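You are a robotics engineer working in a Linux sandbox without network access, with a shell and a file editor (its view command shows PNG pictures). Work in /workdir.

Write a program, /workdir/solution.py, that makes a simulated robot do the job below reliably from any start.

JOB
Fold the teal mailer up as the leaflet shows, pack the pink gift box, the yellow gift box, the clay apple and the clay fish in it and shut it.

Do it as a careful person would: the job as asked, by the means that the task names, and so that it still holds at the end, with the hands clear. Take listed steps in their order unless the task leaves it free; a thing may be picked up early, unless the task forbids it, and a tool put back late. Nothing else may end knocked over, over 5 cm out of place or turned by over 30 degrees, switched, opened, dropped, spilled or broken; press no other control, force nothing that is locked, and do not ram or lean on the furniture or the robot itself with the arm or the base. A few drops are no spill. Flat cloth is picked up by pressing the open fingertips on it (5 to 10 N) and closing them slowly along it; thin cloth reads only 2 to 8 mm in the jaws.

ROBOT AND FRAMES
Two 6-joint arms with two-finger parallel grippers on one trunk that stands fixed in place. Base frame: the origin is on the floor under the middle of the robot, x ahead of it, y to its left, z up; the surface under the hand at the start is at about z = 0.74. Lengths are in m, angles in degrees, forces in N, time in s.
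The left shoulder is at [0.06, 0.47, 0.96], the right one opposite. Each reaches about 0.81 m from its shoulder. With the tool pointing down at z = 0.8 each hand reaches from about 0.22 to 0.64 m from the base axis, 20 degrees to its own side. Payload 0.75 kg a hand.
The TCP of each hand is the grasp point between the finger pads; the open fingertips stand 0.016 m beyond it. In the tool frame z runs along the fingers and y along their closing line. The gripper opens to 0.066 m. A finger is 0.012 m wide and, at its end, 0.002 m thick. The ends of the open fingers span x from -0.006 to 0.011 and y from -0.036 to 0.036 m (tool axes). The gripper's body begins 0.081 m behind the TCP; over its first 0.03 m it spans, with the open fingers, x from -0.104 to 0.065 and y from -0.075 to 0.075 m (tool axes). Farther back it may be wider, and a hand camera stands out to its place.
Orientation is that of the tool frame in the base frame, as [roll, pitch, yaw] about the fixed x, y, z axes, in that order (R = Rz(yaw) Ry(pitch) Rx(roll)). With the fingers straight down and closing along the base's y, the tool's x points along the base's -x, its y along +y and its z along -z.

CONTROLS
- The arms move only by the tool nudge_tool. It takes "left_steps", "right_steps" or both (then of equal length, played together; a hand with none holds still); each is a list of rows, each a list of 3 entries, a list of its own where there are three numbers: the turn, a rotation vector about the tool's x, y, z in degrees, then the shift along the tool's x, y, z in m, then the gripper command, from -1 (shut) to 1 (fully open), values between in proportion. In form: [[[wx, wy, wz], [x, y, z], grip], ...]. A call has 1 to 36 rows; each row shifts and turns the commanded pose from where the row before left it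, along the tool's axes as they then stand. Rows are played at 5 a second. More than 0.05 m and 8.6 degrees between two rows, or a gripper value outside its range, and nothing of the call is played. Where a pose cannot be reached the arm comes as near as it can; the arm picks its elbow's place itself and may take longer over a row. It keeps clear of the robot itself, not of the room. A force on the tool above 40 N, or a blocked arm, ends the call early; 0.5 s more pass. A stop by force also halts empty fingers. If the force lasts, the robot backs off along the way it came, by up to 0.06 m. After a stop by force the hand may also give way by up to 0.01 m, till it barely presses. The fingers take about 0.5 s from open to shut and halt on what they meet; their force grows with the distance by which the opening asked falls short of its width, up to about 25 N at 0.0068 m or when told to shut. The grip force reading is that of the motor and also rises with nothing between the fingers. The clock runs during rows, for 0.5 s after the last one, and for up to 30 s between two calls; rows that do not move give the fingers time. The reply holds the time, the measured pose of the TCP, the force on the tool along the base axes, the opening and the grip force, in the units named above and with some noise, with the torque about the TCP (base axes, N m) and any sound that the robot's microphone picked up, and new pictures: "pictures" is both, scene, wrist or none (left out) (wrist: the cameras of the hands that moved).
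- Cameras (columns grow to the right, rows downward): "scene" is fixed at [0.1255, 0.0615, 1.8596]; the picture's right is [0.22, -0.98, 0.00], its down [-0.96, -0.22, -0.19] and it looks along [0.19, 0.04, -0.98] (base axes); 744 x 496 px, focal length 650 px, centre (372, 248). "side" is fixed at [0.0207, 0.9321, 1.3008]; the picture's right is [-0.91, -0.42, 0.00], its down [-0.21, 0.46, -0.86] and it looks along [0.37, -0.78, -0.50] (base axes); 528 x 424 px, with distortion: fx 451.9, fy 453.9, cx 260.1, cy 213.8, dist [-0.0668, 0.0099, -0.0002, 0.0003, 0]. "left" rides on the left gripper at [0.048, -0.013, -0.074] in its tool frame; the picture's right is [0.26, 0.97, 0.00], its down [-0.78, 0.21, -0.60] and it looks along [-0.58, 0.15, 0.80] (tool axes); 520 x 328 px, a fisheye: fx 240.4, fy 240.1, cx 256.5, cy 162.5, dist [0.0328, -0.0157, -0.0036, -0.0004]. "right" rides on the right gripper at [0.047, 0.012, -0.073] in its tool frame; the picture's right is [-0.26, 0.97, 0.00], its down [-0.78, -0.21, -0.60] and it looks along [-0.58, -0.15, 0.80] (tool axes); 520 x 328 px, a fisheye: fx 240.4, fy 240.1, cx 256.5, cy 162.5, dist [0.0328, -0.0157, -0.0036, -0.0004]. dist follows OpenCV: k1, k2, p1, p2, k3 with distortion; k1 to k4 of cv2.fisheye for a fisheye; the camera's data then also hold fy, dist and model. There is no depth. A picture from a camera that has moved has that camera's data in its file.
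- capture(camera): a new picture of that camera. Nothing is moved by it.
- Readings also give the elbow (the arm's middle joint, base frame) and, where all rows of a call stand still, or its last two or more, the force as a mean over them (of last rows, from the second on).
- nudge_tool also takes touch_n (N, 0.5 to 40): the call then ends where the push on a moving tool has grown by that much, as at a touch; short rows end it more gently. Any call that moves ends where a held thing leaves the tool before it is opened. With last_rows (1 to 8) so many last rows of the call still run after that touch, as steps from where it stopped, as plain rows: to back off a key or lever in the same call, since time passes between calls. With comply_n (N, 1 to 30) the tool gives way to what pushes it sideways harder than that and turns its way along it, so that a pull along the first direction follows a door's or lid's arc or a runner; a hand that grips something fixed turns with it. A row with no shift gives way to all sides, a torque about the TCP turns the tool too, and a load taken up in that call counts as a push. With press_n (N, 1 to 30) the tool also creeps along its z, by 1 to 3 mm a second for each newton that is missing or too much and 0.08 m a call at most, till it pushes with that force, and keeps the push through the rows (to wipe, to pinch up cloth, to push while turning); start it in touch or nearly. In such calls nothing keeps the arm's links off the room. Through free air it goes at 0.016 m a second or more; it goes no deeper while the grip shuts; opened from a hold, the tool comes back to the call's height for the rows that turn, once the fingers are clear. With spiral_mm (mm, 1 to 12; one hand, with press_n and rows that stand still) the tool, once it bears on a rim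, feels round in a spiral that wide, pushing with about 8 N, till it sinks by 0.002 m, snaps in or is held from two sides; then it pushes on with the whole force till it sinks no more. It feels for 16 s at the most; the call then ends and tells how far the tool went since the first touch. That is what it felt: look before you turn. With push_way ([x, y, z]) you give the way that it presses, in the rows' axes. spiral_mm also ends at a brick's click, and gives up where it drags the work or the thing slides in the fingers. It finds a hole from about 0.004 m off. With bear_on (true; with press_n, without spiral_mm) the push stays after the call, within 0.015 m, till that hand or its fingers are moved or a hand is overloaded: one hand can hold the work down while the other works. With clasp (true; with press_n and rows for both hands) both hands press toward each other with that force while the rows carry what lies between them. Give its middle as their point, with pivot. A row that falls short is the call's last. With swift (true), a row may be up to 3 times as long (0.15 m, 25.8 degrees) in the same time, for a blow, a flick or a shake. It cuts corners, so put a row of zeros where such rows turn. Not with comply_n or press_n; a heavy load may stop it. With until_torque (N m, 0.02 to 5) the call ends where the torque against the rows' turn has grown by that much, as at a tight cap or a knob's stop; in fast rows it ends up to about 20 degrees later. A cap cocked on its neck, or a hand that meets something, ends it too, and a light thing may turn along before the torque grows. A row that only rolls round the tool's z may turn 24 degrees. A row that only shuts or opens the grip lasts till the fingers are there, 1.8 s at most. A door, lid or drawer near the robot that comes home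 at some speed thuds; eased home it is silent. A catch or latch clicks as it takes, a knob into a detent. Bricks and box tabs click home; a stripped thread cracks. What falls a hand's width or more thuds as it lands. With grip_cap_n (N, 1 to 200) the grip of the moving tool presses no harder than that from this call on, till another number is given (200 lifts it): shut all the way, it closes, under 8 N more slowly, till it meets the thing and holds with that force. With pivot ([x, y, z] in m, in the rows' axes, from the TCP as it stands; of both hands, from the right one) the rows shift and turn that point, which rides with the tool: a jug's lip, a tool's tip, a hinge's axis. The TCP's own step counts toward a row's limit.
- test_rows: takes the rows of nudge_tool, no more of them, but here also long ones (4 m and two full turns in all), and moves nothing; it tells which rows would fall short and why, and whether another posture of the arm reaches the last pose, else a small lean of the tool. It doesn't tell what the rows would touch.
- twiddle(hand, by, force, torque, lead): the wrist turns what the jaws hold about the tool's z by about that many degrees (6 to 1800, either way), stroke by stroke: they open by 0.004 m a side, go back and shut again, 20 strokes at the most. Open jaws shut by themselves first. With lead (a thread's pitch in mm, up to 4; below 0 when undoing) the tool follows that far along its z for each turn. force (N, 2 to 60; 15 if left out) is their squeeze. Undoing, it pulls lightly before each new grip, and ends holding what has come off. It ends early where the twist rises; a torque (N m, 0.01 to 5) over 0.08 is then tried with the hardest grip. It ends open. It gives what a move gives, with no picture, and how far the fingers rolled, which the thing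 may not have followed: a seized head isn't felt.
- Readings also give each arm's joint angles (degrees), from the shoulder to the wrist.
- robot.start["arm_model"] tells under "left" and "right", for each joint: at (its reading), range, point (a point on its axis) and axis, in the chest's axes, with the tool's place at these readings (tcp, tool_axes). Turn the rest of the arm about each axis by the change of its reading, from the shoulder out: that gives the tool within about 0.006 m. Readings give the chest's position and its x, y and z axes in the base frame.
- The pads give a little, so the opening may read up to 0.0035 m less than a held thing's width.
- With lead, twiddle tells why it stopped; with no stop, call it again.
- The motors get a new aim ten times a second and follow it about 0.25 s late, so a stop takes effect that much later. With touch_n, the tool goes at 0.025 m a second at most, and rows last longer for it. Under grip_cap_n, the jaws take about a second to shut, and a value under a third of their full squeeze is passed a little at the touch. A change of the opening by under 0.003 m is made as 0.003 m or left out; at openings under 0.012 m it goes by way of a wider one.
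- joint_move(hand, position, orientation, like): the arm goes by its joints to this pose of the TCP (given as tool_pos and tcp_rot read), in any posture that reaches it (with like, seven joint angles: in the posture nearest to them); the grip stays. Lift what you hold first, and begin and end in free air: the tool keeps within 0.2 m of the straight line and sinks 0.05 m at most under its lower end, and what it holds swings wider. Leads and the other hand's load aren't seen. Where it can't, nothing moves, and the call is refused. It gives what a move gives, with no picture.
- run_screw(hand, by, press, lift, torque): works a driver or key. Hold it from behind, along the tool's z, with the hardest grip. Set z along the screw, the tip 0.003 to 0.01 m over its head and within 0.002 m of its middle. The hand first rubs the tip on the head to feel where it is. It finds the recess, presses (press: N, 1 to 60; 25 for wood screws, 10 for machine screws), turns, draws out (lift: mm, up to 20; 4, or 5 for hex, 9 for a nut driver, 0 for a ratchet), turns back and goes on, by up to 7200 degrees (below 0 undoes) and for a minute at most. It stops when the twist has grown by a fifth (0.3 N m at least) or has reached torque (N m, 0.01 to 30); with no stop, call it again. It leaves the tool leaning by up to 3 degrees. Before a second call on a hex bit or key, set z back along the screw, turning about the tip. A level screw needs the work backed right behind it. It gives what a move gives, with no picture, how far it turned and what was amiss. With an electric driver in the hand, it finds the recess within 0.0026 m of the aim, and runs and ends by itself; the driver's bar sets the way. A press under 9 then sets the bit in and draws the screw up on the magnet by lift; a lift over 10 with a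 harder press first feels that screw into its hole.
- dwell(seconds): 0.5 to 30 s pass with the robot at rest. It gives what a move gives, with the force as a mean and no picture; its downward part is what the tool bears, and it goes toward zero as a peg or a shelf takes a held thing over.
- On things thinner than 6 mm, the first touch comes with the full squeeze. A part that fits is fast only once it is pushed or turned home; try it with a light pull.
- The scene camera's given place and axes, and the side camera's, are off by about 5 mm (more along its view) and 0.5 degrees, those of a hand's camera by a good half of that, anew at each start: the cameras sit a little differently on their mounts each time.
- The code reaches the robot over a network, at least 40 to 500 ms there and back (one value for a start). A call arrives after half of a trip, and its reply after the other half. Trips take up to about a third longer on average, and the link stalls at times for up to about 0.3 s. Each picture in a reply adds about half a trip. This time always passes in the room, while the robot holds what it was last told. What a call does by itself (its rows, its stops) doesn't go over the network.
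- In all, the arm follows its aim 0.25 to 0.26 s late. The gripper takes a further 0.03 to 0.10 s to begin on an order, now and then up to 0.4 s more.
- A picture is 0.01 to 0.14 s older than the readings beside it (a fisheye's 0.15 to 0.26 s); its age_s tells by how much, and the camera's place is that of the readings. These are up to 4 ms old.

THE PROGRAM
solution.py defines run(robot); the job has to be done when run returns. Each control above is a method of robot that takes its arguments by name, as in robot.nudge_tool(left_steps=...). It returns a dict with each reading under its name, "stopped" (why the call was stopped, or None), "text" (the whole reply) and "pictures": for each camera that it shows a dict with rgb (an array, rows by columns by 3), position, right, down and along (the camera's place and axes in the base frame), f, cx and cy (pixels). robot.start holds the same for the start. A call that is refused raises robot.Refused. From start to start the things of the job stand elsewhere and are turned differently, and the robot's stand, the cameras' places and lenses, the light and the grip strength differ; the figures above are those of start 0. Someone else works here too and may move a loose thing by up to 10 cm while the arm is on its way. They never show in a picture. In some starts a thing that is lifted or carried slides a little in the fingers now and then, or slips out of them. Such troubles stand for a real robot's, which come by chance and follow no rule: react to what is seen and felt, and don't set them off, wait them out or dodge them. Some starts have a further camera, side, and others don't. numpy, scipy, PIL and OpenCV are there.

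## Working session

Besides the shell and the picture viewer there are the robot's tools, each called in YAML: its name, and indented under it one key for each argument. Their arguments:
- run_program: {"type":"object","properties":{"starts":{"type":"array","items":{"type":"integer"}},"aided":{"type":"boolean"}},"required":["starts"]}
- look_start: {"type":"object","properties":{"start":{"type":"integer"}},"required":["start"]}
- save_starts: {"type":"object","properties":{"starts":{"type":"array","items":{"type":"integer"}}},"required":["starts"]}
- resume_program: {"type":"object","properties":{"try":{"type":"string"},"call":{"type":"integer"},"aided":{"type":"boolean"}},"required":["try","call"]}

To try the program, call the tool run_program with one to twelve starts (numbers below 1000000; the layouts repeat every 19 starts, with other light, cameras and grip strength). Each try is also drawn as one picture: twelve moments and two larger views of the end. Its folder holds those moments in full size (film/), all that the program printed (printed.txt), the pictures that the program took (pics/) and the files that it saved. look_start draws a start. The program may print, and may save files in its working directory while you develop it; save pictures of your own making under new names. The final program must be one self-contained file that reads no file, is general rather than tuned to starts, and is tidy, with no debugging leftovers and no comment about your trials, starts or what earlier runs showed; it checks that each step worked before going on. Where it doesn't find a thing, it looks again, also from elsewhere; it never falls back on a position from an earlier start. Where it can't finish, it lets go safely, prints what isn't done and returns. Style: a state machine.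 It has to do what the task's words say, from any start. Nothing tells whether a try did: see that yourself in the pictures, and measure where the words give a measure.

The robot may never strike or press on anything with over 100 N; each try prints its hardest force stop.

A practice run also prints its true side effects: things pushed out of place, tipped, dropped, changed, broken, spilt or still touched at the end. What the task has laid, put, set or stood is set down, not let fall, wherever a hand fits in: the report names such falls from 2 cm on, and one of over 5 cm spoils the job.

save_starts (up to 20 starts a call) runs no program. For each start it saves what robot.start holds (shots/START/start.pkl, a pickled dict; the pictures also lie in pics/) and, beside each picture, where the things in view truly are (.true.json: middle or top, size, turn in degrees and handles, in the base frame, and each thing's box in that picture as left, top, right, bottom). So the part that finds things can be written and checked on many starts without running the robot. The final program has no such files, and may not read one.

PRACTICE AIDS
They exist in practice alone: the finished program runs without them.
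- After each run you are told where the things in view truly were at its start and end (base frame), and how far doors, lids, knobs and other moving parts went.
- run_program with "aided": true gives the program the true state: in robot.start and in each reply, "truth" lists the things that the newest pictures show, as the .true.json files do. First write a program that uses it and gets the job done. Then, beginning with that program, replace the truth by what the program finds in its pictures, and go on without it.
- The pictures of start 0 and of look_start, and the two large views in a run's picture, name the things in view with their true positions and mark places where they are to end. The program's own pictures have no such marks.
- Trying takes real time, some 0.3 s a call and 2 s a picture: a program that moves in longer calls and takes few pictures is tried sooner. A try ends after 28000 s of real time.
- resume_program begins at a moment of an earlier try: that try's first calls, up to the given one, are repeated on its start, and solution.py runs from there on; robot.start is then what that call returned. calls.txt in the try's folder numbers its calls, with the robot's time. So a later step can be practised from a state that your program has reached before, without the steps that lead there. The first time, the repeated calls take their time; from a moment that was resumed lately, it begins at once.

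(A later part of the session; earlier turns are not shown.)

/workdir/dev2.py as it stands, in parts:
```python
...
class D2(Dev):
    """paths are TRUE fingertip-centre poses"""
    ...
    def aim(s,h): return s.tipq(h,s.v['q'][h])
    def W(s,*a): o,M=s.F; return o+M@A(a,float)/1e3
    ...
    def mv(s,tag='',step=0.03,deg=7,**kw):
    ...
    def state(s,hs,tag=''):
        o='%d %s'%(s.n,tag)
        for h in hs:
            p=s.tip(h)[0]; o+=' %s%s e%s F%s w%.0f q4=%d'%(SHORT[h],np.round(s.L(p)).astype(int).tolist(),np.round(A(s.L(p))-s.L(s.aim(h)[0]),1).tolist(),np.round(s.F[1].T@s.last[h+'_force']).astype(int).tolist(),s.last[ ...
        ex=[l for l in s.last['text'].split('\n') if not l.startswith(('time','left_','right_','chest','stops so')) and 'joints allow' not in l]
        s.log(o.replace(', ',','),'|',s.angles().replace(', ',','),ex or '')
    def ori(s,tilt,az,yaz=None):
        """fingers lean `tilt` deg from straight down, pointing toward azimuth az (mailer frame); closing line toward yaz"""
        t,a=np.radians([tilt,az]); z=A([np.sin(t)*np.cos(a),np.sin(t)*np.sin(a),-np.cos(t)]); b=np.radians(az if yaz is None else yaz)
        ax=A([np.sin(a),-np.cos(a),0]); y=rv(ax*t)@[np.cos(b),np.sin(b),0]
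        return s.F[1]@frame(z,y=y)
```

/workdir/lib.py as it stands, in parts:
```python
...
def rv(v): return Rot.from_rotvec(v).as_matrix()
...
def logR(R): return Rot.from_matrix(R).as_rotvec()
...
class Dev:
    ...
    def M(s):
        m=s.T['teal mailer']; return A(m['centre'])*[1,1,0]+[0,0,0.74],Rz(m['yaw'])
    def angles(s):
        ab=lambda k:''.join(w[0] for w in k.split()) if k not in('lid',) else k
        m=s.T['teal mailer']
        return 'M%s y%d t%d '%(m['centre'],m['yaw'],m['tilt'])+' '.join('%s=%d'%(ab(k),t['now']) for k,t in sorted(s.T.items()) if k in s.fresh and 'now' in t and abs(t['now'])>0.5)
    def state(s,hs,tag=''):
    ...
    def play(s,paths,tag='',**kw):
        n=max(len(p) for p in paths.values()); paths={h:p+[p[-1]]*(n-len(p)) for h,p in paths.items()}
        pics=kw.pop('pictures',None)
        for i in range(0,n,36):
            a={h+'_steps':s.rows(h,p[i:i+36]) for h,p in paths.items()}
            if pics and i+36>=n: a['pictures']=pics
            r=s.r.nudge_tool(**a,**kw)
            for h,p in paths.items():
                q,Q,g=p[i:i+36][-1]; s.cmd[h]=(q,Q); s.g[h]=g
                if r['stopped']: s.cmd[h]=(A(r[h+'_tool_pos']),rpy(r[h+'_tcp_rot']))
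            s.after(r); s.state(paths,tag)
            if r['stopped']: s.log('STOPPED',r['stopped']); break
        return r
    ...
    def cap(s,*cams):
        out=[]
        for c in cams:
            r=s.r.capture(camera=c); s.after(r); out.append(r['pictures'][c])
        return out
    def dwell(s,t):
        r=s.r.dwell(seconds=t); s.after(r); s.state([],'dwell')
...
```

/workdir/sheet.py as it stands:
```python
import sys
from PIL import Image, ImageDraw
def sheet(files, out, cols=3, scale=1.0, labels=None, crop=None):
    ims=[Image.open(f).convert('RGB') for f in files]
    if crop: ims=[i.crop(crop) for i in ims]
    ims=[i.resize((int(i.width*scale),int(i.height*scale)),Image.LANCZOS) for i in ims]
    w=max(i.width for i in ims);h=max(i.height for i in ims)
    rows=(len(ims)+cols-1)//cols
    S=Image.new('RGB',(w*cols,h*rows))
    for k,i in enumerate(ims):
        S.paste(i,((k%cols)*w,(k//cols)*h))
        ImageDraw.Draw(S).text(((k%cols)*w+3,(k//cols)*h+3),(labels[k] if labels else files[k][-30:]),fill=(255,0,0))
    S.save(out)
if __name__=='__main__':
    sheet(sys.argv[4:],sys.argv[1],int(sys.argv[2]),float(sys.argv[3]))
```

resume_program:
  try: "011_start14"
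  call: 6
  aided: true

```text
start 14: the program crashed; ended at 17 s after 1 calls; force stops 0; side effects: mailer is still touched; picture: runs/013_start14/film.png
truly, at the start (base frame, m): teal mailer middle [0.339, 0.064, 0.741], turned -83.0 degrees; pink gift box middle [0.525, -0.199, 0.749], turned 72.0 degrees; teal mailer inside top [0.343, 0.064, 0.743], turned -83.0 degrees; yellow gift box middle [0.371, -0.387, 0.749], turned -4.0 degrees; clay apple middle [0.308, 0.327, 0.749], turned -77.0 degrees; clay fish middle [0.536, 0.374, 0.75], turned 1.0 degrees; teal mailer left back ear middle [0.413, 0.189, 0.741], turned to 0.0 degrees (shut 90.0, open 0.0); teal mailer left inner wall middle [0.318, 0.251, 0.741], turned to 0.0 degrees (shut 90.0, open 0.0); teal mailer left wall top middle [0.321, 0.219, 0.741], turned to 0.0 degrees (shut 90.0, open 0.0); teal mailer left outer wall middle [0.325, 0.186, 0.741], turned to -0.0 degrees (shut 90.0, open 0.0); teal mailer left lid wing middle [0.503, 0.187, 0.741], turned to 0.0 degrees (shut 90.0, open 0.0); teal mailer right front ear middle [0.266, -0.062, 0.741], turned to -0.0 degrees (shut 90.0, open 0.0); teal mailer right outer wall middle [0.353, -0.059, 0.741], turned to -0.0 degrees (shut 90.0, open 0.0); teal mailer right wall top middle [0.357, -0.091, 0.741], turned to 0.0 degrees (shut 90.0, open 0.0); teal mailer back wall middle [0.427, 0.074, 0.741], turned to -0.0 degrees (shut 90.0, open 0.0); teal mailer right inner wall middle [0.36, -0.123, 0.741], turned to 0.0 degrees (shut 90.0, open 0.0)
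truly, at the end (base frame, m): teal mailer middle [0.394, 0.058, 0.741], turned -84.0 degrees; pink gift box middle [0.525, -0.199, 0.749], turned 72.0 degrees; teal mailer inside top [0.398, 0.058, 0.743], turned -84.0 degrees; yellow gift box middle [0.371, -0.387, 0.749], turned -4.0 degrees; clay apple middle [0.308, 0.327, 0.749], turned -77.0 degrees; clay fish middle [0.536, 0.374, 0.75], turned 1.0 degrees; teal mailer left outer wall middle [0.381, 0.18, 0.742], turned to 0.0 degrees (shut 90.0, open 0.0); teal mailer back wall middle [0.482, 0.067, 0.742], turned to 0.0 degrees (shut 90.0, open 0.0); teal mailer left back ear middle [0.468, 0.182, 0.742], turned to 0.0 degrees (shut 90.0, open 0.0); teal mailer left wall top middle [0.378, 0.213, 0.742], turned to -0.0 degrees (shut 90.0, open 0.0); teal mailer front wall middle [0.306, 0.049, 0.742], turned to 0.0 degrees (shut 90.0, open 0.0); teal mailer left front ear middle [0.295, 0.164, 0.742], turned to 0.0 degrees (shut 90.0, open 0.0); teal mailer left inner wall middle [0.374, 0.245, 0.742], turned to -0.0 degrees (shut 90.0, open 0.0); teal mailer left lid wing middle [0.559, 0.179, 0.742], turned to 0.0 degrees (shut 90.0, open 0.0); teal mailer lid middle [0.568, 0.076, 0.742], turned to -0.0 degrees (shut 90.0, open 0.0); teal mailer right inner wall middle [0.413, -0.129, 0.742], turned to -0.0 degrees (shut 90.0, open 0.0)
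truly, parts that move: teal mailer left back ear turns from 90 (shut) to 0 (open) degrees: 0 at the start, 0 to 0 on the way, 0 at the end; teal mailer left inner wall turns from 90 (shut) to 0 (open) degrees: 0 at the start, 0 to 0 on the way, -0 at the end; teal mailer left wall top turns from 90 (shut) to 0 (open) degrees: 0 at the start, 0 to 0 on the way, -0 at the end; teal mailer left outer wall turns from 90 (shut) to 0 (open) degrees: -0 at the start, -0 to -0 on the way, 0 at the end; teal mailer left lid wing turns from 90 (shut) to 0 (open) degrees: 0 at the start, 0 to 0 on the way, 0 at the end; teal mailer right front ear turns from 90 (shut) to 0 (open) degrees: -0 at the start, -0 to -0 on the way, -0 at the end; teal mailer right outer wall turns from 90 (shut) to 0 (open) degrees: -0 at the start, -0 to -0 on the way, -0 at the end; teal mailer right wall top turns from 90 (shut) to 0 (open) degrees: 0 at the start, 0 to 0 on the way, 0 at the end
Traceback (most recent call last):
  File "solution.py", line 5, in run
    d.mv('up',left=[(W(-50,20,30),None,1,[0,0,0])])
    ~~~~^^^^^^^^^^^^^^^^^^^^^^^^^^^^^^^^^^^^^^^^^^^
  File "/workdir/dev2.py", line 38, in mv
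    r=s.play(paths,tag,**kw)
  File "/workdir/lib.py", line 80, in play
    r=s.r.nudge_tool(**a,**kw)
Refused: row 1 steps farther than a row can; nothing moved
```

```bash
cd /workdir; ./lg; r=$(ls -d runs/* | tail -1); ls $r/pics
```

```text
/workdir/runs/013_start14
           ~~~~~~~~~~~~^^
Refused: row 1 steps farther than a row can; nothing movedls: cannot access 'runs/013_start14/pics': No such file or directory
```

```bash
cd /workdir; python3 - <<'E'
s=open('lib.py').read()
s=s.replace("""        pics=kw.pop('pictures',None)
""","""        pics=kw.pop('pictures',None)
        new={h:[] for h in paths}; prev={h:s.cmd[h] for h in paths}
        for i in range(n):
            k=max(int(np.ceil(max(np.linalg.norm(p[i][0]-prev[h][0])/.048,np.degrees(np.linalg.norm(logR(prev[h][1].T@p[i][1])))/8.3,1e-6))) for h,p in paths.items())
            for h,p in paths.items():
                a,B=prev[h]; d=logR(B.T@p[i][1]); new[h]+=[(a+(p[i][0]-a)*j/k,B@rv(d*j/k),p[i][2]) for j in range(1,k+1)]; prev[h]=p[i][:2]
        paths=new; n=max(len(p) for p in paths.values())
""")
open('lib.py','w').write(s)
E
```

```text
(no output)
```

resume_program:
  try: "011_start14"
  call: 6
  aided: true

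```text
start 14: the program ran to its end; ended at 32 s after 8 calls; force stops 0; side effects: mailer is still touched; picture: runs/014_start14/film.png
truly, at the start (base frame, m): teal mailer middle [0.339, 0.064, 0.741], turned -83.0 degrees; pink gift box middle [0.525, -0.199, 0.749], turned 72.0 degrees; teal mailer inside top [0.343, 0.064, 0.743], turned -83.0 degrees; yellow gift box middle [0.371, -0.387, 0.749], turned -4.0 degrees; clay apple middle [0.308, 0.327, 0.749], turned -77.0 degrees; clay fish middle [0.536, 0.374, 0.75], turned 1.0 degrees; teal mailer left back ear middle [0.413, 0.189, 0.741], turned to 0.0 degrees (shut 90.0, open 0.0); teal mailer left inner wall middle [0.318, 0.251, 0.741], turned to 0.0 degrees (shut 90.0, open 0.0); teal mailer left wall top middle [0.321, 0.219, 0.741], turned to 0.0 degrees (shut 90.0, open 0.0); teal mailer left outer wall middle [0.325, 0.186, 0.741], turned to -0.0 degrees (shut 90.0, open 0.0); teal mailer left lid wing middle [0.503, 0.187, 0.741], turned to 0.0 degrees (shut 90.0, open 0.0); teal mailer right front ear middle [0.266, -0.062, 0.741], turned to -0.0 degrees (shut 90.0, open 0.0); teal mailer right outer wall middle [0.353, -0.059, 0.741], turned to -0.0 degrees (shut 90.0, open 0.0); teal mailer right wall top middle [0.357, -0.091, 0.741], turned to 0.0 degrees (shut 90.0, open 0.0); teal mailer back wall middle [0.427, 0.074, 0.741], turned to -0.0 degrees (shut 90.0, open 0.0); teal mailer right inner wall middle [0.36, -0.123, 0.741], turned to 0.0 degrees (shut 90.0, open 0.0)
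truly, at the end (base frame, m): teal mailer middle [0.394, 0.061, 0.741], turned -84.0 degrees; pink gift box middle [0.525, -0.199, 0.749], turned 72.0 degrees; teal mailer inside top [0.398, 0.061, 0.743], turned -84.0 degrees; yellow gift box middle [0.371, -0.387, 0.749], turned -4.0 degrees; clay apple middle [0.308, 0.327, 0.749], turned -77.0 degrees; clay fish middle [0.536, 0.374, 0.75], turned 1.0 degrees; teal mailer back wall middle [0.482, 0.07, 0.741], turned to -0.0 degrees (shut 90.0, open 0.0); teal mailer front wall middle [0.306, 0.052, 0.742], turned to -0.0 degrees (shut 90.0, open 0.0); teal mailer right front ear middle [0.319, -0.063, 0.742], turned to 0.0 degrees (shut 90.0, open 0.0); teal mailer right back ear middle [0.493, -0.046, 0.742], turned to 0.1 degrees (shut 90.0, open 0.0); teal mailer right outer wall middle [0.407, -0.061, 0.742], turned to 0.3 degrees (shut 90.0, open 0.0); teal mailer lid middle [0.569, 0.079, 0.742], turned to 0.1 degrees (shut 90.0, open 0.0); teal mailer left back ear middle [0.469, 0.185, 0.742], turned to 0.0 degrees (shut 90.0, open 0.0); teal mailer left front ear middle [0.296, 0.168, 0.741], turned to -0.0 degrees (shut 90.0, open 0.0); teal mailer left outer wall middle [0.382, 0.183, 0.742], turned to 0.2 degrees (shut 90.0, open 0.0); teal mailer right wall top middle [0.41, -0.094, 0.742], turned to -0.0 degrees (shut 90.0, open 0.0)
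truly, parts that move: teal mailer left back ear turns from 90 (shut) to 0 (open) degrees: 0 at the start, 0 to 0 on the way, 0 at the end; teal mailer left inner wall turns from 90 (shut) to 0 (open) degrees: 0 at the start, 0 to 0 on the way, -0 at the end; teal mailer left wall top turns from 90 (shut) to 0 (open) degrees: 0 at the start, 0 to 0 on the way, -0 at the end; teal mailer left outer wall turns from 90 (shut) to 0 (open) degrees: -0 at the start, -0 to 0.2 on the way, 0.2 at the end; teal mailer left lid wing turns from 90 (shut) to 0 (open) degrees: 0 at the start, 0 to 0 on the way, 0 at the end; teal mailer right front ear turns from 90 (shut) to 0 (open) degrees: -0 at the start, -0 to -0 on the way, 0 at the end; teal mailer right outer wall turns from 90 (shut) to 0 (open) degrees: -0 at the start, -0 to 0.3 on the way, 0.3 at the end; teal mailer right wall top turns from 90 (shut) to 0 (open) degrees: 0 at the start, 0 to 0 on the way, -0 at the end
```

```bash
cd /workdir; ./lg; r=$(ls -d runs/* | tail -1); ls $r/pics
```

```text
/workdir/runs/014_start14
7 up L[-51,20,28] e[-0.6,-0.3,-1.6] F[0,0,-2] w66 q4=34 | M[0.392,0.059,0.742] y-84 t0  
xL [-4.57457555e-18  9.65925826e-01 -2.58819045e-01] [-9.06302759e-01  7.14862667e-06 -4.22629043e-01]
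IKFAIL left a 0.0023292223047618257 [44. 70. 25. 11. 94. 50.]
IKFAIL left a 0.020786272358432906 [44. 70. 26. 11. 92. 49.]
8 a L[22,46,35] e[1.8,2.4,7.9] F[-12,-10,0] w66 q4=93 R[18,-93,28] e[-1.6,1.6,1.4] F[-7,3,0] w66 q4=56 | M[0.392,0.059,0.742] y-84 t0  
9 dn L[16,42,6] e[0.7,2.4,2.5] F[-4,-5,18] w65 q4=87 R[21,-92,6] e[1.3,0.7,-1.1] F[6,-2,1] w66 q4=54 | M[0.392,0.059,0.741] y-84 t0  
10 in R[18,-88,7] e[-2.1,-3.4,-0.2] F[4,-8,1] w66 q4=55 | M[0.394,0.061,0.741] y-84 t0  
12 up R[22,-65,32] e[1.8,5.7,-1.5] F[-10,6,-1] w66 q4=58 | M[0.394,0.061,0.741] y-84 t0  
016_right.json
016_right.png
019_right.json
019_right.png
020_side.json
020_side.png
```

```bash
cd /workdir; r=$(ls -d runs/* | tail -1); python3 sheet.py view/a.png 2 1.3 $r/pics/*_right.png $r/pics/*_side.png $r/film/$(ls $r/film | tail -3 | head -1)
```

```text
(no output)
```

View /workdir/view/a.png

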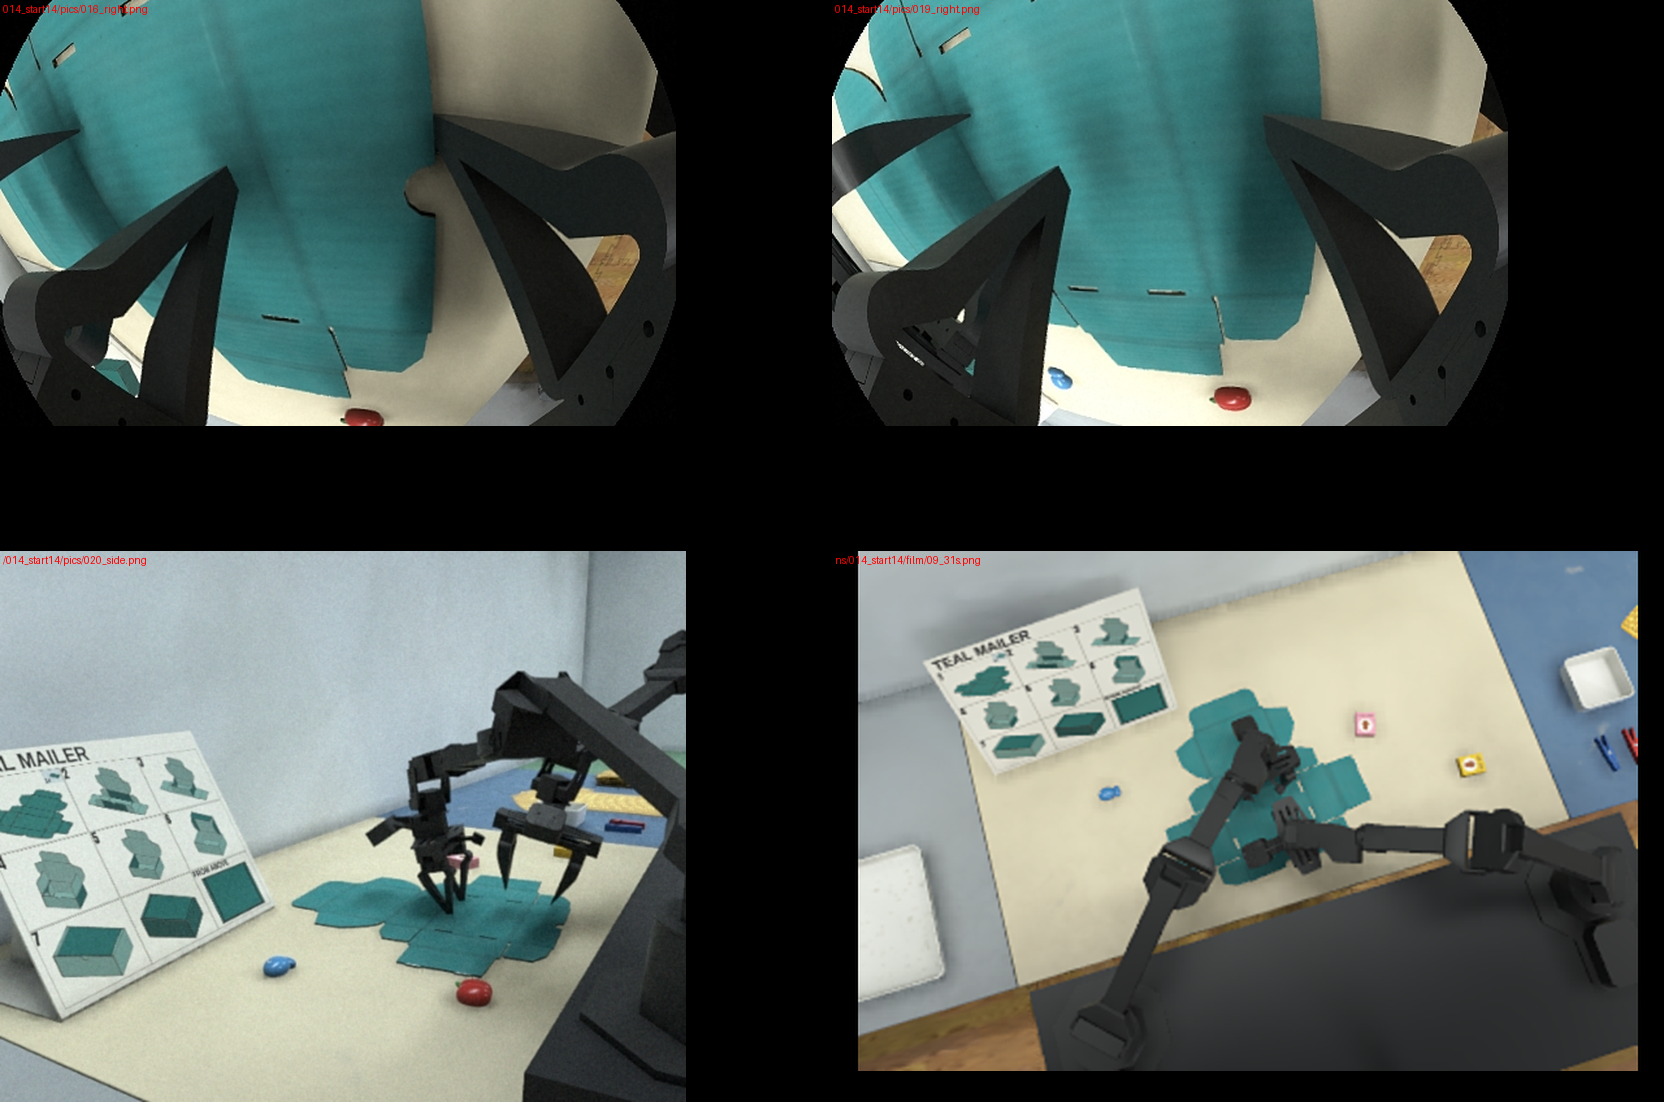

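```bash
cd /workdir; cat > solution.py <<'E'
import sys; sys.path.insert(0,'/workdir')
from dev2 import *
def run(robot):
    d=D2(robot,14,('011',6)); d.F=d.M(); W=d.W
    RR=d.ori(30,180,90+90); 
    if RR[2,0]>0: RR=d.ori(30,180,0)
    s=np.sign(RR[2,1]); d.log(d.F[1].T@RR)
    RR=d.aim('right')[1]
    RR=d.ori(30,180,0) if (RR.T@d.ori(30,180,0)).trace()>(RR.T@d.ori(30,180,180)).trace() else d.ori(30,180,180)
    s=np.sign(RR[2,1]); f=lambda u,z:W(u,0,z)+s*RR@[0,0.034,0]
    d.mv('a',right=[(f(228,60),RR,1),(f(228,20),)])
    d.mv('dn',right=[(f(226,0),),(None,None,None,[0,0,-3])],step=0.005)
    d.mv('in',right=[(f(216,0),),(None,None,None,[-5,0,-3])],step=0.003); d.cap('right')
    def arc(a,r=122): a=np.radians(a); return f(93+r*np.cos(a),r*np.sin(a))
    d.mv('up',right=[(arc(2),None,None,[-5,0,0]),(arc(10),)],step=0.003); d.cap('right')
    d.mv('up',right=[(arc(12,115),None,None,[0,0,0]),(arc(15,100),)],step=0.003); d.cap('right')
    if d.T['right outer wall']['now']<5: return
    for a,b in((30,8),(45,10),(60,15),(75,25),(90,35)):
        d.mv('arc',right=[(arc(x,95),) for x in np.arange(b,a+1,10)]+[(arc(a,95),)],step=0.008); d.cap('right'); d.state([],'max')
        d.mv('back',right=[(arc(x,95),) for x in np.arange(a,b,-10)]+[(arc(b,95),)],step=0.008); d.cap('right'); d.state([],'rest')
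    d.dwell(20); d.cap('right');  d.state([],'rest'); d.cap('side')
E
```

```text
(no output)
```

resume_program:
  try: "011_start14"
  call: 6
  aided: true

```text
start 14: the program ran to its end; ended at 31 s after 8 calls; force stops 0; side effects: mailer is still touched; picture: runs/015_start14/film.png
truly, at the start (base frame, m): teal mailer middle [0.339, 0.064, 0.741], turned -83.0 degrees; pink gift box middle [0.525, -0.199, 0.749], turned 72.0 degrees; teal mailer inside top [0.343, 0.064, 0.743], turned -83.0 degrees; yellow gift box middle [0.371, -0.387, 0.749], turned -4.0 degrees; clay apple middle [0.308, 0.327, 0.749], turned -77.0 degrees; clay fish middle [0.536, 0.374, 0.75], turned 1.0 degrees; teal mailer left back ear middle [0.413, 0.189, 0.741], turned to 0.0 degrees (shut 90.0, open 0.0); teal mailer left inner wall middle [0.318, 0.251, 0.741], turned to 0.0 degrees (shut 90.0, open 0.0); teal mailer left wall top middle [0.321, 0.219, 0.741], turned to 0.0 degrees (shut 90.0, open 0.0); teal mailer left outer wall middle [0.325, 0.186, 0.741], turned to -0.0 degrees (shut 90.0, open 0.0); teal mailer left lid wing middle [0.503, 0.187, 0.741], turned to 0.0 degrees (shut 90.0, open 0.0); teal mailer right front ear middle [0.266, -0.062, 0.741], turned to -0.0 degrees (shut 90.0, open 0.0); teal mailer right outer wall middle [0.353, -0.059, 0.741], turned to -0.0 degrees (shut 90.0, open 0.0); teal mailer right wall top middle [0.357, -0.091, 0.741], turned to 0.0 degrees (shut 90.0, open 0.0); teal mailer back wall middle [0.427, 0.074, 0.741], turned to -0.0 degrees (shut 90.0, open 0.0); teal mailer right inner wall middle [0.36, -0.123, 0.741], turned to 0.0 degrees (shut 90.0, open 0.0)
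truly, at the end (base frame, m): teal mailer middle [0.394, 0.059, 0.741], turned -84.0 degrees; pink gift box middle [0.525, -0.199, 0.749], turned 72.0 degrees; teal mailer inside top [0.398, 0.059, 0.743], turned -84.0 degrees; yellow gift box middle [0.371, -0.387, 0.749], turned -4.0 degrees; clay apple middle [0.308, 0.327, 0.749], turned -77.0 degrees; clay fish middle [0.536, 0.374, 0.75], turned 1.0 degrees; teal mailer right wall top middle [0.411, -0.096, 0.742], turned to 0.8 degrees (shut 90.0, open 0.0); teal mailer right inner wall middle [0.414, -0.128, 0.743], turned to 0.9 degrees (shut 90.0, open 0.0); teal mailer right outer wall middle [0.407, -0.064, 0.742], turned to 0.4 degrees (shut 90.0, open 0.0); teal mailer left outer wall middle [0.381, 0.181, 0.742], turned to 0.0 degrees (shut 90.0, open 0.0); teal mailer back wall middle [0.482, 0.068, 0.742], turned to 0.0 degrees (shut 90.0, open 0.0); teal mailer left back ear middle [0.468, 0.183, 0.742], turned to 0.0 degrees (shut 90.0, open 0.0); teal mailer left wall top middle [0.377, 0.214, 0.742], turned to -0.0 degrees (shut 90.0, open 0.0); teal mailer right back ear middle [0.493, -0.047, 0.742], turned to 0.0 degrees (shut 90.0, open 0.0); teal mailer right front ear middle [0.32, -0.066, 0.742], turned to 0.0 degrees (shut 90.0, open 0.0); teal mailer front wall middle [0.306, 0.049, 0.742], turned to 0.0 degrees (shut 90.0, open 0.0)
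truly, parts that move: teal mailer left back ear turns from 90 (shut) to 0 (open) degrees: 0 at the start, 0 to 0 on the way, 0 at the end; teal mailer left inner wall turns from 90 (shut) to 0 (open) degrees: 0 at the start, 0 to 0 on the way, -0 at the end; teal mailer left wall top turns from 90 (shut) to 0 (open) degrees: 0 at the start, 0 to 0 on the way, -0 at the end; teal mailer left outer wall turns from 90 (shut) to 0 (open) degrees: -0 at the start, -0 to -0 on the way, 0 at the end; teal mailer left lid wing turns from 90 (shut) to 0 (open) degrees: 0 at the start, 0 to 0 on the way, 0 at the end; teal mailer right front ear turns from 90 (shut) to 0 (open) degrees: -0 at the start, -0 to -0 on the way, 0 at the end; teal mailer right outer wall turns from 90 (shut) to 0 (open) degrees: -0 at the start, -0 to 0.4 on the way, 0.4 at the end; teal mailer right wall top turns from 90 (shut) to 0 (open) degrees: 0 at the start, 0 to 0.8 on the way, 0.8 at the end
```

```bash
cd /workdir; ./lg; ./pv right 4 0.8 "" 1
```

```text
/workdir/runs/015_start14
[[-1.20816512e-16 -8.66025404e-01 -5.00000000e-01]
 [-1.00000000e+00  1.14839241e-16  6.52861248e-17]
 [ 0.00000000e+00  5.00000000e-01 -8.66025404e-01]]
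7 a R[197,1,39] e[-1.3,0.7,2.3] F[-2,2,0] w66 q4=38 | M[0.394,0.058,0.741] y-84 t0  
8 dn R[196,0,17] e[-0.9,-0.2,-0.1] F[-1,3,3] w65 q4=36 | M[0.394,0.058,0.741] y-84 t0  
9 in R[190,1,17] e[3.5,1.2,0.3] F[6,-4,1] w66 q4=36 | M[0.394,0.058,0.741] y-84 t0  
11 up R[174,-2,42] e[-9.5,-2.1,3.6] F[0,0,-2] w66 q4=38 | M[0.394,0.059,0.741] y-84 t0 riw=0 rwt=0 
13 up R[160,-1,42] e[-0.1,-1.4,-0.4] F[2,-3,-1] w66 q4=38 | M[0.394,0.059,0.741] y-84 t0 riw=0 rwt=0 
```

View /workdir/view/right.png

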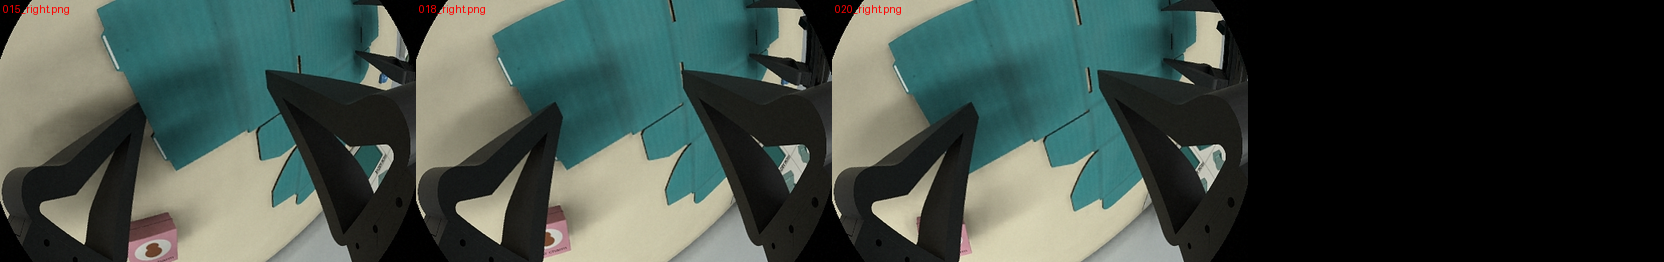

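```bash
cd /workdir; cat > solution.py <<'E'
import sys; sys.path.insert(0,'/workdir')
from dev2 import *
def run(robot):
    d=D2(robot,14,('015',14)); d.F=d.M(); W=d.W
    RR=d.aim('right')[1]
    s=np.sign(RR[2,1]); f=lambda u,z:W(u,0,z)+s*RR@[0,0.034,0]
    d.mv('a',right=[(f(228,30),RR,1),(f(228,15),)])
    d.mv('dn',right=[(f(226,0),),(None,None,None,[0,0,-3])],step=0.005)
    d.mv('in',right=[(f(210,0),),(None,None,None,[-2,0,-3])],step=0.003); d.cap('right'); d.state([],'in')
    def arc(a,r=122): a=np.radians(a); return f(93+r*np.cos(a),r*np.sin(a))
    d.mv('up',right=[(arc(2,112),None,None,[0,0,0]),(arc(8,100),)],step=0.003); d.cap('right'); d.state([],'up')
    if d.T['right outer wall']['now']<5: return
    for a,b in((15,2),(30,8),(45,10),(60,15),(75,25),(90,35)):
        d.mv('arc',right=[(arc(x,95),) for x in np.arange(b,a+1,10)]+[(arc(a,95),)],step=0.008); d.cap('right'); d.state([],'max')
        d.mv('back',right=[(arc(x,95),) for x in np.arange(a,b,-10)]+[(arc(b,95),)],step=0.008); d.cap('right'); d.state([],'rest')
    d.dwell(20); d.cap('right');  d.state([],'rest'); d.cap('side')
E
```

```text
(no output)
```

resume_program:
  try: "015_start14"
  call: 14
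  aided: true

```text
start 14: the program ran to its end; ended at 42 s after 6 calls; force stops 0; side effects: mailer is still touched; mailer right inner is still touched; picture: runs/016_start14/film.png
truly, at the start (base frame, m): teal mailer middle [0.339, 0.064, 0.741], turned -83.0 degrees; pink gift box middle [0.525, -0.199, 0.749], turned 72.0 degrees; teal mailer inside top [0.343, 0.064, 0.743], turned -83.0 degrees; yellow gift box middle [0.371, -0.387, 0.749], turned -4.0 degrees; clay apple middle [0.308, 0.327, 0.749], turned -77.0 degrees; clay fish middle [0.536, 0.374, 0.75], turned 1.0 degrees; teal mailer left back ear middle [0.413, 0.189, 0.741], turned to 0.0 degrees (shut 90.0, open 0.0); teal mailer left inner wall middle [0.318, 0.251, 0.741], turned to 0.0 degrees (shut 90.0, open 0.0); teal mailer left wall top middle [0.321, 0.219, 0.741], turned to 0.0 degrees (shut 90.0, open 0.0); teal mailer left outer wall middle [0.325, 0.186, 0.741], turned to -0.0 degrees (shut 90.0, open 0.0); teal mailer left lid wing middle [0.503, 0.187, 0.741], turned to 0.0 degrees (shut 90.0, open 0.0); teal mailer right front ear middle [0.266, -0.062, 0.741], turned to -0.0 degrees (shut 90.0, open 0.0); teal mailer right outer wall middle [0.353, -0.059, 0.741], turned to -0.0 degrees (shut 90.0, open 0.0); teal mailer right wall top middle [0.357, -0.091, 0.741], turned to 0.0 degrees (shut 90.0, open 0.0); teal mailer back wall middle [0.427, 0.074, 0.741], turned to -0.0 degrees (shut 90.0, open 0.0); teal mailer right inner wall middle [0.36, -0.123, 0.741], turned to 0.0 degrees (shut 90.0, open 0.0)
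truly, at the end (base frame, m): teal mailer middle [0.396, 0.062, 0.741], turned -83.0 degrees; pink gift box middle [0.525, -0.199, 0.749], turned 72.0 degrees; teal mailer inside top [0.4, 0.062, 0.743], turned -83.0 degrees; yellow gift box middle [0.371, -0.387, 0.749], turned -4.0 degrees; clay apple middle [0.308, 0.327, 0.749], turned -77.0 degrees; clay fish middle [0.536, 0.374, 0.75], turned 1.0 degrees; teal mailer right inner wall middle [0.42, -0.124, 0.749], turned to 2.8 degrees (shut 90.0, open 0.0); teal mailer right wall top middle [0.416, -0.093, 0.745], turned to 3.1 degrees (shut 90.0, open 0.0); teal mailer left outer wall middle [0.38, 0.184, 0.742], turned to 0.0 degrees (shut 90.0, open 0.0); teal mailer right outer wall middle [0.412, -0.06, 0.743], turned to 2.8 degrees (shut 90.0, open 0.0); teal mailer back wall middle [0.484, 0.073, 0.742], turned to 0.0 degrees (shut 90.0, open 0.0); teal mailer left back ear middle [0.468, 0.188, 0.742], turned to 0.0 degrees (shut 90.0, open 0.0); teal mailer left wall top middle [0.376, 0.216, 0.742], turned to -0.0 degrees (shut 90.0, open 0.0); teal mailer right back ear middle [0.497, -0.042, 0.742], turned to 0.0 degrees (shut 90.0, open 0.0); teal mailer front wall middle [0.308, 0.05, 0.742], turned to 0.0 degrees (shut 90.0, open 0.0); teal mailer left front ear middle [0.295, 0.166, 0.742], turned to 0.0 degrees (shut 90.0, open 0.0)
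truly, parts that move: teal mailer left back ear turns from 90 (shut) to 0 (open) degrees: 0 at the start, 0 to 0 on the way, 0 at the end; teal mailer left inner wall turns from 90 (shut) to 0 (open) degrees: 0 at the start, 0 to 0 on the way, -0 at the end; teal mailer left wall top turns from 90 (shut) to 0 (open) degrees: 0 at the start, 0 to 0 on the way, -0 at the end; teal mailer left outer wall turns from 90 (shut) to 0 (open) degrees: -0 at the start, -0 to -0 on the way, 0 at the end; teal mailer left lid wing turns from 90 (shut) to 0 (open) degrees: 0 at the start, 0 to 0 on the way, 0 at the end; teal mailer right front ear turns from 90 (shut) to 0 (open) degrees: -0 at the start, -0 to -0 on the way, 0 at the end; teal mailer right outer wall turns from 90 (shut) to 0 (open) degrees: -0 at the start, -0 to 2.8 on the way, 2.8 at the end; teal mailer right wall top turns from 90 (shut) to 0 (open) degrees: 0 at the start, 0 to 3.1 on the way, 3.1 at the end
```

```bash
cd /workdir; ./lg; ./pv right 4 0.8 "" 1
```

```text
/workdir/runs/016_start14
15 a R[198,-1,32] e[-0.6,-0.6,0.3] F[0,2,-1] w66 q4=37 | M[0.394,0.059,0.741] y-84 t0 riw=0 rwt=0 
16 dn R[196,-1,17] e[-1.1,-1.0,-0.1] F[0,1,4] w65 q4=36 | M[0.394,0.059,0.741] y-84 t0 riw=0 rwt=0 
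17 in R[189,2,17] e[8.8,2.4,0.0] F[8,-5,3] w66 q4=36 | M[0.394,0.059,0.741] y-84 t0 riw=0 rwt=0 
18 in | M[0.394,0.059,0.741] y-84 t0 riw=0 rwt=0 
19 up R[185,10,25] e[22.0,9.7,-6.2] F[8,1,-1] w66 q4=37 | M[0.396,0.062,0.741] y-83 t0 riw=2 row=2 rwt=3 
20 up | M[0.396,0.062,0.741] y-83 t0 riw=2 row=2 rwt=3 
```

View /workdir/view/right.png

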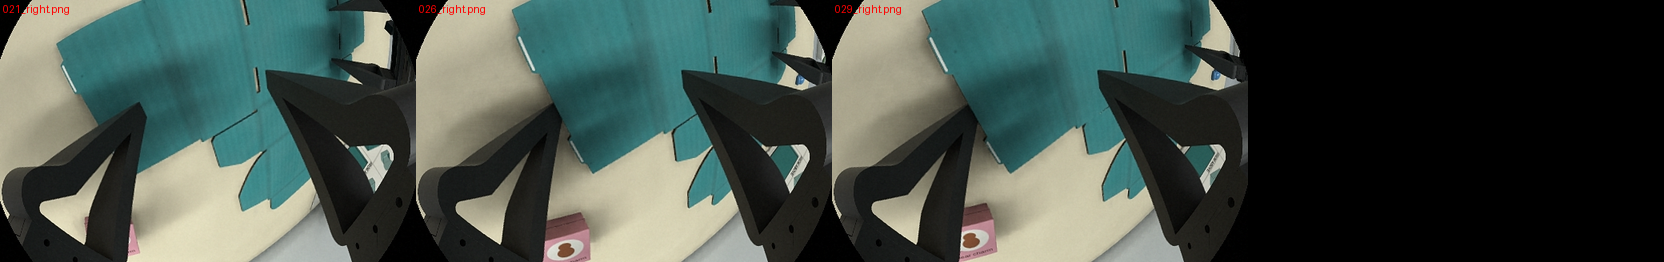

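```bash
cd /workdir; sed -i "s/'%s=%d'%(ab(k),t\['now'\])/'%s=%.0f'%(ab(k),t['now'])/" lib.py; cat > solution.py <<'E'
import sys; sys.path.insert(0,'/workdir')
from dev2 import *
def run(robot):
    d=D2(robot,14,('016',20)); d.F=d.M(); W=d.W
    R0=d.aim('right')[1]; s=np.sign(R0[2,1]); ya=0 if (R0.T@d.ori(30,180,0)).trace()>2 else 180
    def arc(a,r,l,F=(0,0,0)):
        a=np.radians(a); R=d.ori(l,180,ya); return (W(93+r*np.cos(a),0,r*np.sin(a))+s*R@[0,0.034,0],R,1,list(F))
    d.mv('up',right=[arc(8,117,32),arc(12,116,45),arc(15,115,50),arc(17,100,50)],step=0.003,deg=3); d.cap('right'); d.state([],'up')
    if d.T['right outer wall']['now']<5: return
    for a,b in((20,2),(30,5),(45,8),(60,12),(75,20),(90,30)):
        d.mv('arc',right=[arc(x,95,50) for x in np.arange(b,a+1,10)]+[arc(a,95,50)],step=0.008); d.cap('right'); d.state([],'max')
        d.mv('back',right=[arc(x,95,50) for x in np.arange(a,b,-10)]+[arc(b,95,50)],step=0.008); d.cap('right'); d.state([],'rest')
    d.dwell(20); d.cap('right');  d.state([],'rest'); d.cap('side')
E
```

```text
(no output)
```

resume_program:
  try: "016_start14"
  call: 20
  aided: true

```text
start 14: the program ran to its end; ended at 122 s after 29 calls; force stops 0; side effects: mailer is still touched; picture: runs/017_start14/film.png
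truly, at the start (base frame, m): teal mailer middle [0.339, 0.064, 0.741], turned -83.0 degrees; pink gift box middle [0.525, -0.199, 0.749], turned 72.0 degrees; teal mailer inside top [0.343, 0.064, 0.743], turned -83.0 degrees; yellow gift box middle [0.371, -0.387, 0.749], turned -4.0 degrees; clay apple middle [0.308, 0.327, 0.749], turned -77.0 degrees; clay fish middle [0.536, 0.374, 0.75], turned 1.0 degrees; teal mailer left back ear middle [0.413, 0.189, 0.741], turned to 0.0 degrees (shut 90.0, open 0.0); teal mailer left inner wall middle [0.318, 0.251, 0.741], turned to 0.0 degrees (shut 90.0, open 0.0); teal mailer left wall top middle [0.321, 0.219, 0.741], turned to 0.0 degrees (shut 90.0, open 0.0); teal mailer left outer wall middle [0.325, 0.186, 0.741], turned to -0.0 degrees (shut 90.0, open 0.0); teal mailer left lid wing middle [0.503, 0.187, 0.741], turned to 0.0 degrees (shut 90.0, open 0.0); teal mailer right front ear middle [0.266, -0.062, 0.741], turned to -0.0 degrees (shut 90.0, open 0.0); teal mailer right outer wall middle [0.353, -0.059, 0.741], turned to -0.0 degrees (shut 90.0, open 0.0); teal mailer right wall top middle [0.357, -0.091, 0.741], turned to 0.0 degrees (shut 90.0, open 0.0); teal mailer back wall middle [0.427, 0.074, 0.741], turned to -0.0 degrees (shut 90.0, open 0.0); teal mailer right inner wall middle [0.36, -0.123, 0.741], turned to 0.0 degrees (shut 90.0, open 0.0)
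truly, at the end (base frame, m): teal mailer middle [0.396, 0.062, 0.741], turned -83.0 degrees; pink gift box middle [0.525, -0.199, 0.749], turned 72.0 degrees; teal mailer inside top [0.4, 0.062, 0.743], turned -83.0 degrees; yellow gift box middle [0.371, -0.387, 0.749], turned -4.0 degrees; clay apple middle [0.308, 0.327, 0.749], turned -77.0 degrees; clay fish middle [0.536, 0.374, 0.75], turned 1.0 degrees; teal mailer right inner wall middle [0.416, -0.096, 0.81], turned to 1.4 degrees (shut 90.0, open 0.0); teal mailer right wall top middle [0.414, -0.075, 0.786], turned to 1.4 degrees (shut 90.0, open 0.0); teal mailer left outer wall middle [0.38, 0.184, 0.742], turned to 0.0 degrees (shut 90.0, open 0.0); teal mailer right outer wall middle [0.411, -0.052, 0.762], turned to 44.9 degrees (shut 90.0, open 0.0); teal mailer back wall middle [0.484, 0.073, 0.741], turned to 0.0 degrees (shut 90.0, open 0.0); teal mailer left back ear middle [0.468, 0.188, 0.742], turned to 0.0 degrees (shut 90.0, open 0.0); teal mailer left wall top middle [0.376, 0.216, 0.742], turned to -0.0 degrees (shut 90.0, open 0.0); teal mailer front wall middle [0.309, 0.05, 0.742], turned to 0.0 degrees (shut 90.0, open 0.0); teal mailer left front ear middle [0.295, 0.166, 0.742], turned to 0.0 degrees (shut 90.0, open 0.0); teal mailer right back ear middle [0.497, -0.042, 0.742], turned to 0.0 degrees (shut 90.0, open 0.0)
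truly, parts that move: teal mailer left back ear turns from 90 (shut) to 0 (open) degrees: 0 at the start, 0 to 0 on the way, 0 at the end; teal mailer left inner wall turns from 90 (shut) to 0 (open) degrees: 0 at the start, 0 to 0 on the way, -0 at the end; teal mailer left wall top turns from 90 (shut) to 0 (open) degrees: 0 at the start, 0 to 0 on the way, -0 at the end; teal mailer left outer wall turns from 90 (shut) to 0 (open) degrees: -0 at the start, -0 to -0 on the way, 0 at the end; teal mailer left lid wing turns from 90 (shut) to 0 (open) degrees: 0 at the start, 0 to 0 on the way, 0 at the end; teal mailer right front ear turns from 90 (shut) to 0 (open) degrees: -0 at the start, -0 to -0 on the way, 0 at the end; teal mailer right outer wall turns from 90 (shut) to 0 (open) degrees: -0 at the start, -0 to 88.8 on the way, 44.9 at the end; teal mailer right wall top turns from 90 (shut) to 0 (open) degrees: 0 at the start, 0 to 7.6 on the way, 1.4 at the end
```

```bash
cd /workdir; ./lg; ./pv right 5 0.65 "" 1
```

```text
/workdir/runs/017_start14
21 up R[170,1,53] e[2.9,1.3,-2.3] F[2,-1,-1] w66 q4=46 | M[0.396,0.062,0.741] y-83 t0 riw=7 row=13 rwt=8 
22 up | M[0.396,0.062,0.741] y-83 t0 riw=7 row=13 rwt=8 
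23 arc R[160,-1,58] e[-0.6,-0.8,-1.0] F[2,0,-2] w66 q4=46 | M[0.396,0.062,0.741] y-83 t0 riw=6 row=18 rwt=7 
24 max | M[0.396,0.062,0.741] y-83 t0 riw=6 row=18 rwt=7 
25 back R[164,-1,29] e[-1.7,-0.7,-0.2] F[0,3,-2] w66 q4=45 | M[0.396,0.062,0.741] y-83 t0 riw=3 row=9 rwt=3 
26 rest | M[0.396,0.062,0.741] y-83 t0 riw=3 row=9 rwt=3 
27 arc R[154,-3,70] e[0.8,-2.7,-3.7] F[1,-2,-3] w66 q4=46 | M[0.396,0.062,0.741] y-83 t0 riw=6 row=26 rwt=7 
28 max | M[0.396,0.062,0.741] y-83 t0 riw=6 row=26 rwt=7 
29 back R[166,-1,33] e[-0.1,-1.0,-1.6] F[1,-1,-2] w66 q4=45 | M[0.396,0.062,0.741] y-83 t0 riw=2 row=11 rwt=2 
30 rest | M[0.396,0.062,0.741] y-83 t0 riw=2 row=11 rwt=2 
31 arc R[141,-1,90] e[2.3,-0.9,-3.4] F[0,2,-3] w66 q4=46 | M[0.396,0.062,0.741] y-83 t0 riw=4 row=42 rwt=6 
32 max | M[0.396,0.062,0.741] y-83 t0 riw=4 row=42 rwt=6 
33 back R[164,-2,39] e[-1.6,-1.9,-0.2] F[1,-1,0] w66 q4=45 | M[0.396,0.062,0.741] y-83 t0 riw=1 row=18 rwt=1 
34 rest | M[0.396,0.062,0.741] y-83 t0 riw=1 row=18 rwt=1 
35 arc R[122,0,105] e[3.0,0.0,-3.7] F[0,3,-2] w66 q4=45 | M[0.396,0.062,0.741] y-83 t0 riw=3 row=58 rwt=4 
36 max | M[0.396,0.062,0.741] y-83 t0 riw=3 row=58 rwt=4 
37 back R[162,-2,46] e[-1.9,-1.7,-0.2] F[0,1,-2] w66 q4=45 | M[0.396,0.062,0.741] y-83 t0 riw=1 row=27 rwt=1 
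38 rest | M[0.396,0.062,0.741] y-83 t0 riw=1 row=27 rwt=1 
39 arc R[98,0,116] e[2.8,0.1,-1.5] F[4,-4,-1] w66 q4=44 | M[0.396,0.062,0.741] y-83 t0 riw=3 row=74 rwt=4 
40 max | M[0.396,0.062,0.741] y-83 t0 riw=3 row=74 rwt=4 
41 back R[159,-2,59] e[-1.5,-1.8,0.5] F[0,2,-2] w66 q4=46 | M[0.396,0.062,0.741] y-83 t0 riw=1 row=36 rwt=1 
42 rest | M[0.396,0.062,0.741] y-83 t0 riw=1 row=36 rwt=1 
43 arc R[75,2,119] e[4.0,1.6,-2.4] F[-1,2,-1] w66 q4=43 | M[0.396,0.062,0.741] y-83 t0 riw=2 row=89 rwt=3 
44 max | M[0.396,0.062,0.741] y-83 t0 riw=2 row=89 rwt=3 
45 back R[153,-3,74] e[-0.4,-2.8,0.1] F[2,-2,-1] w66 q4=46 | M[0.396,0.062,0.741] y-83 t0 riw=1 row=45 rwt=1 
46 rest | M[0.396,0.062,0.741] y-83 t0 riw=1 row=45 rwt=1 
47 dwell | M[0.396,0.062,0.741] y-83 t0 riw=1 row=45 rwt=1 
48 rest | M[0.396,0.062,0.741] y-83 t0 riw=1 row=45 rwt=1 
```

View /workdir/view/right.png

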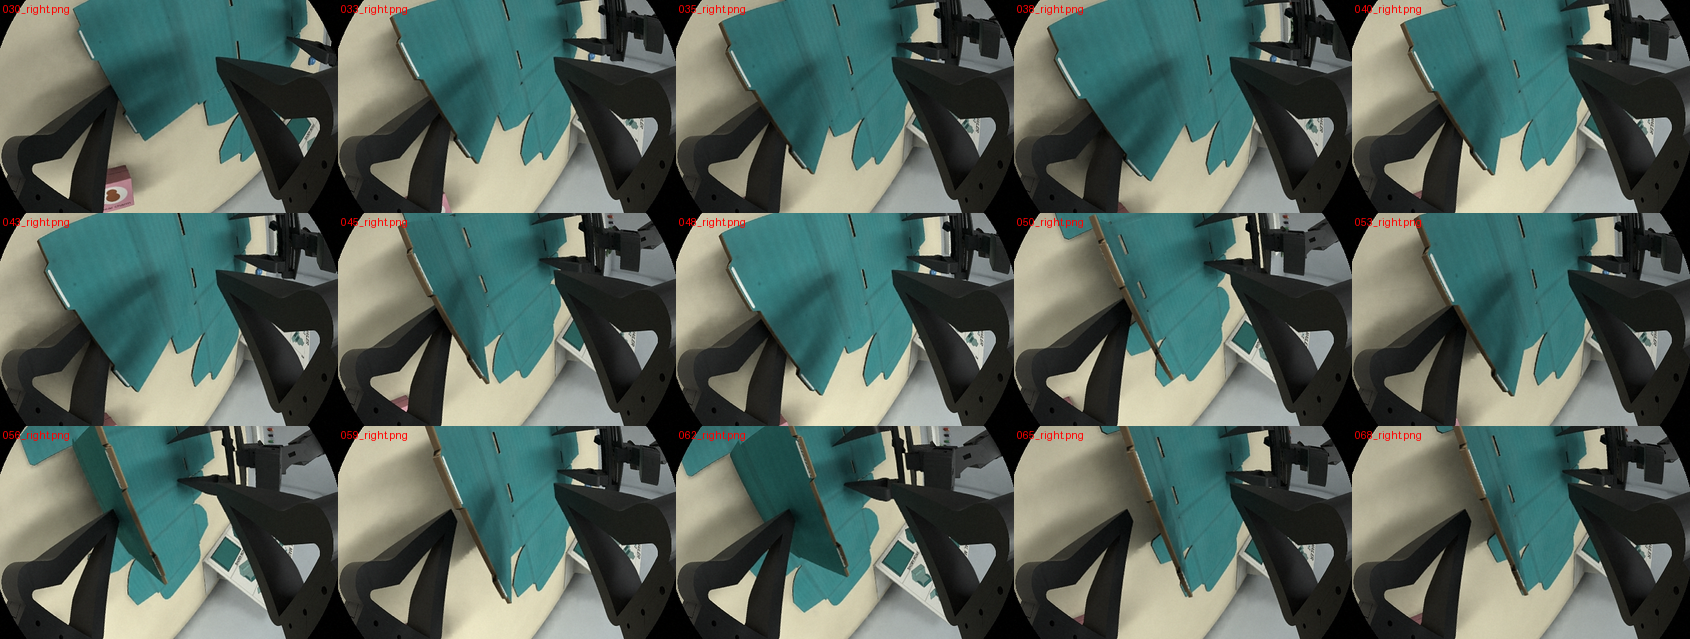

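```bash
cd /workdir; cat > solution.py <<'E'
import sys; sys.path.insert(0,'/workdir')
from dev2 import *
def run(robot):
    d=D2(robot,14,('017',46)); d.F=d.M(); W=d.W
    R0=d.aim('right')[1]; s=np.sign(R0[2,1]); ya=0 if (R0.T@d.ori(30,180,0)).trace()>2 else 180
    d.mv('up',left=[(W(-50,20,30),None,1,[0,0,0]),(W(-140,0,30),),(W(-140,0,3),),(None,None,None,[0,0,-8])])
    def arc(a,r,l,F=(0,0,0)):
        a=np.radians(a); R=d.ori(l,180,ya); return (W(93+r*np.cos(a),0,r*np.sin(a))+s*R@[0,0.034,0],R,1,list(F))
    b0=30
    for a,b in((110,40),(130,50),(150,60),(168,70),(176,70)):
        d.mv('arc',right=[arc(x,95,50) for x in np.arange(b0,a+1,10)]+[arc(a,95,50)],step=0.015); d.cap('right'); d.state([],'max')
        if a==176: d.dwell(20)
        d.mv('back',right=[arc(x,95,50) for x in np.arange(a,b,-10)]+[arc(b,95,50)],step=0.015); d.cap('right'); d.state([],'rest'); b0=b
    d.dwell(20); d.cap('right');  d.state([],'rest'); d.cap('side')
E
```

```text
(no output)
```

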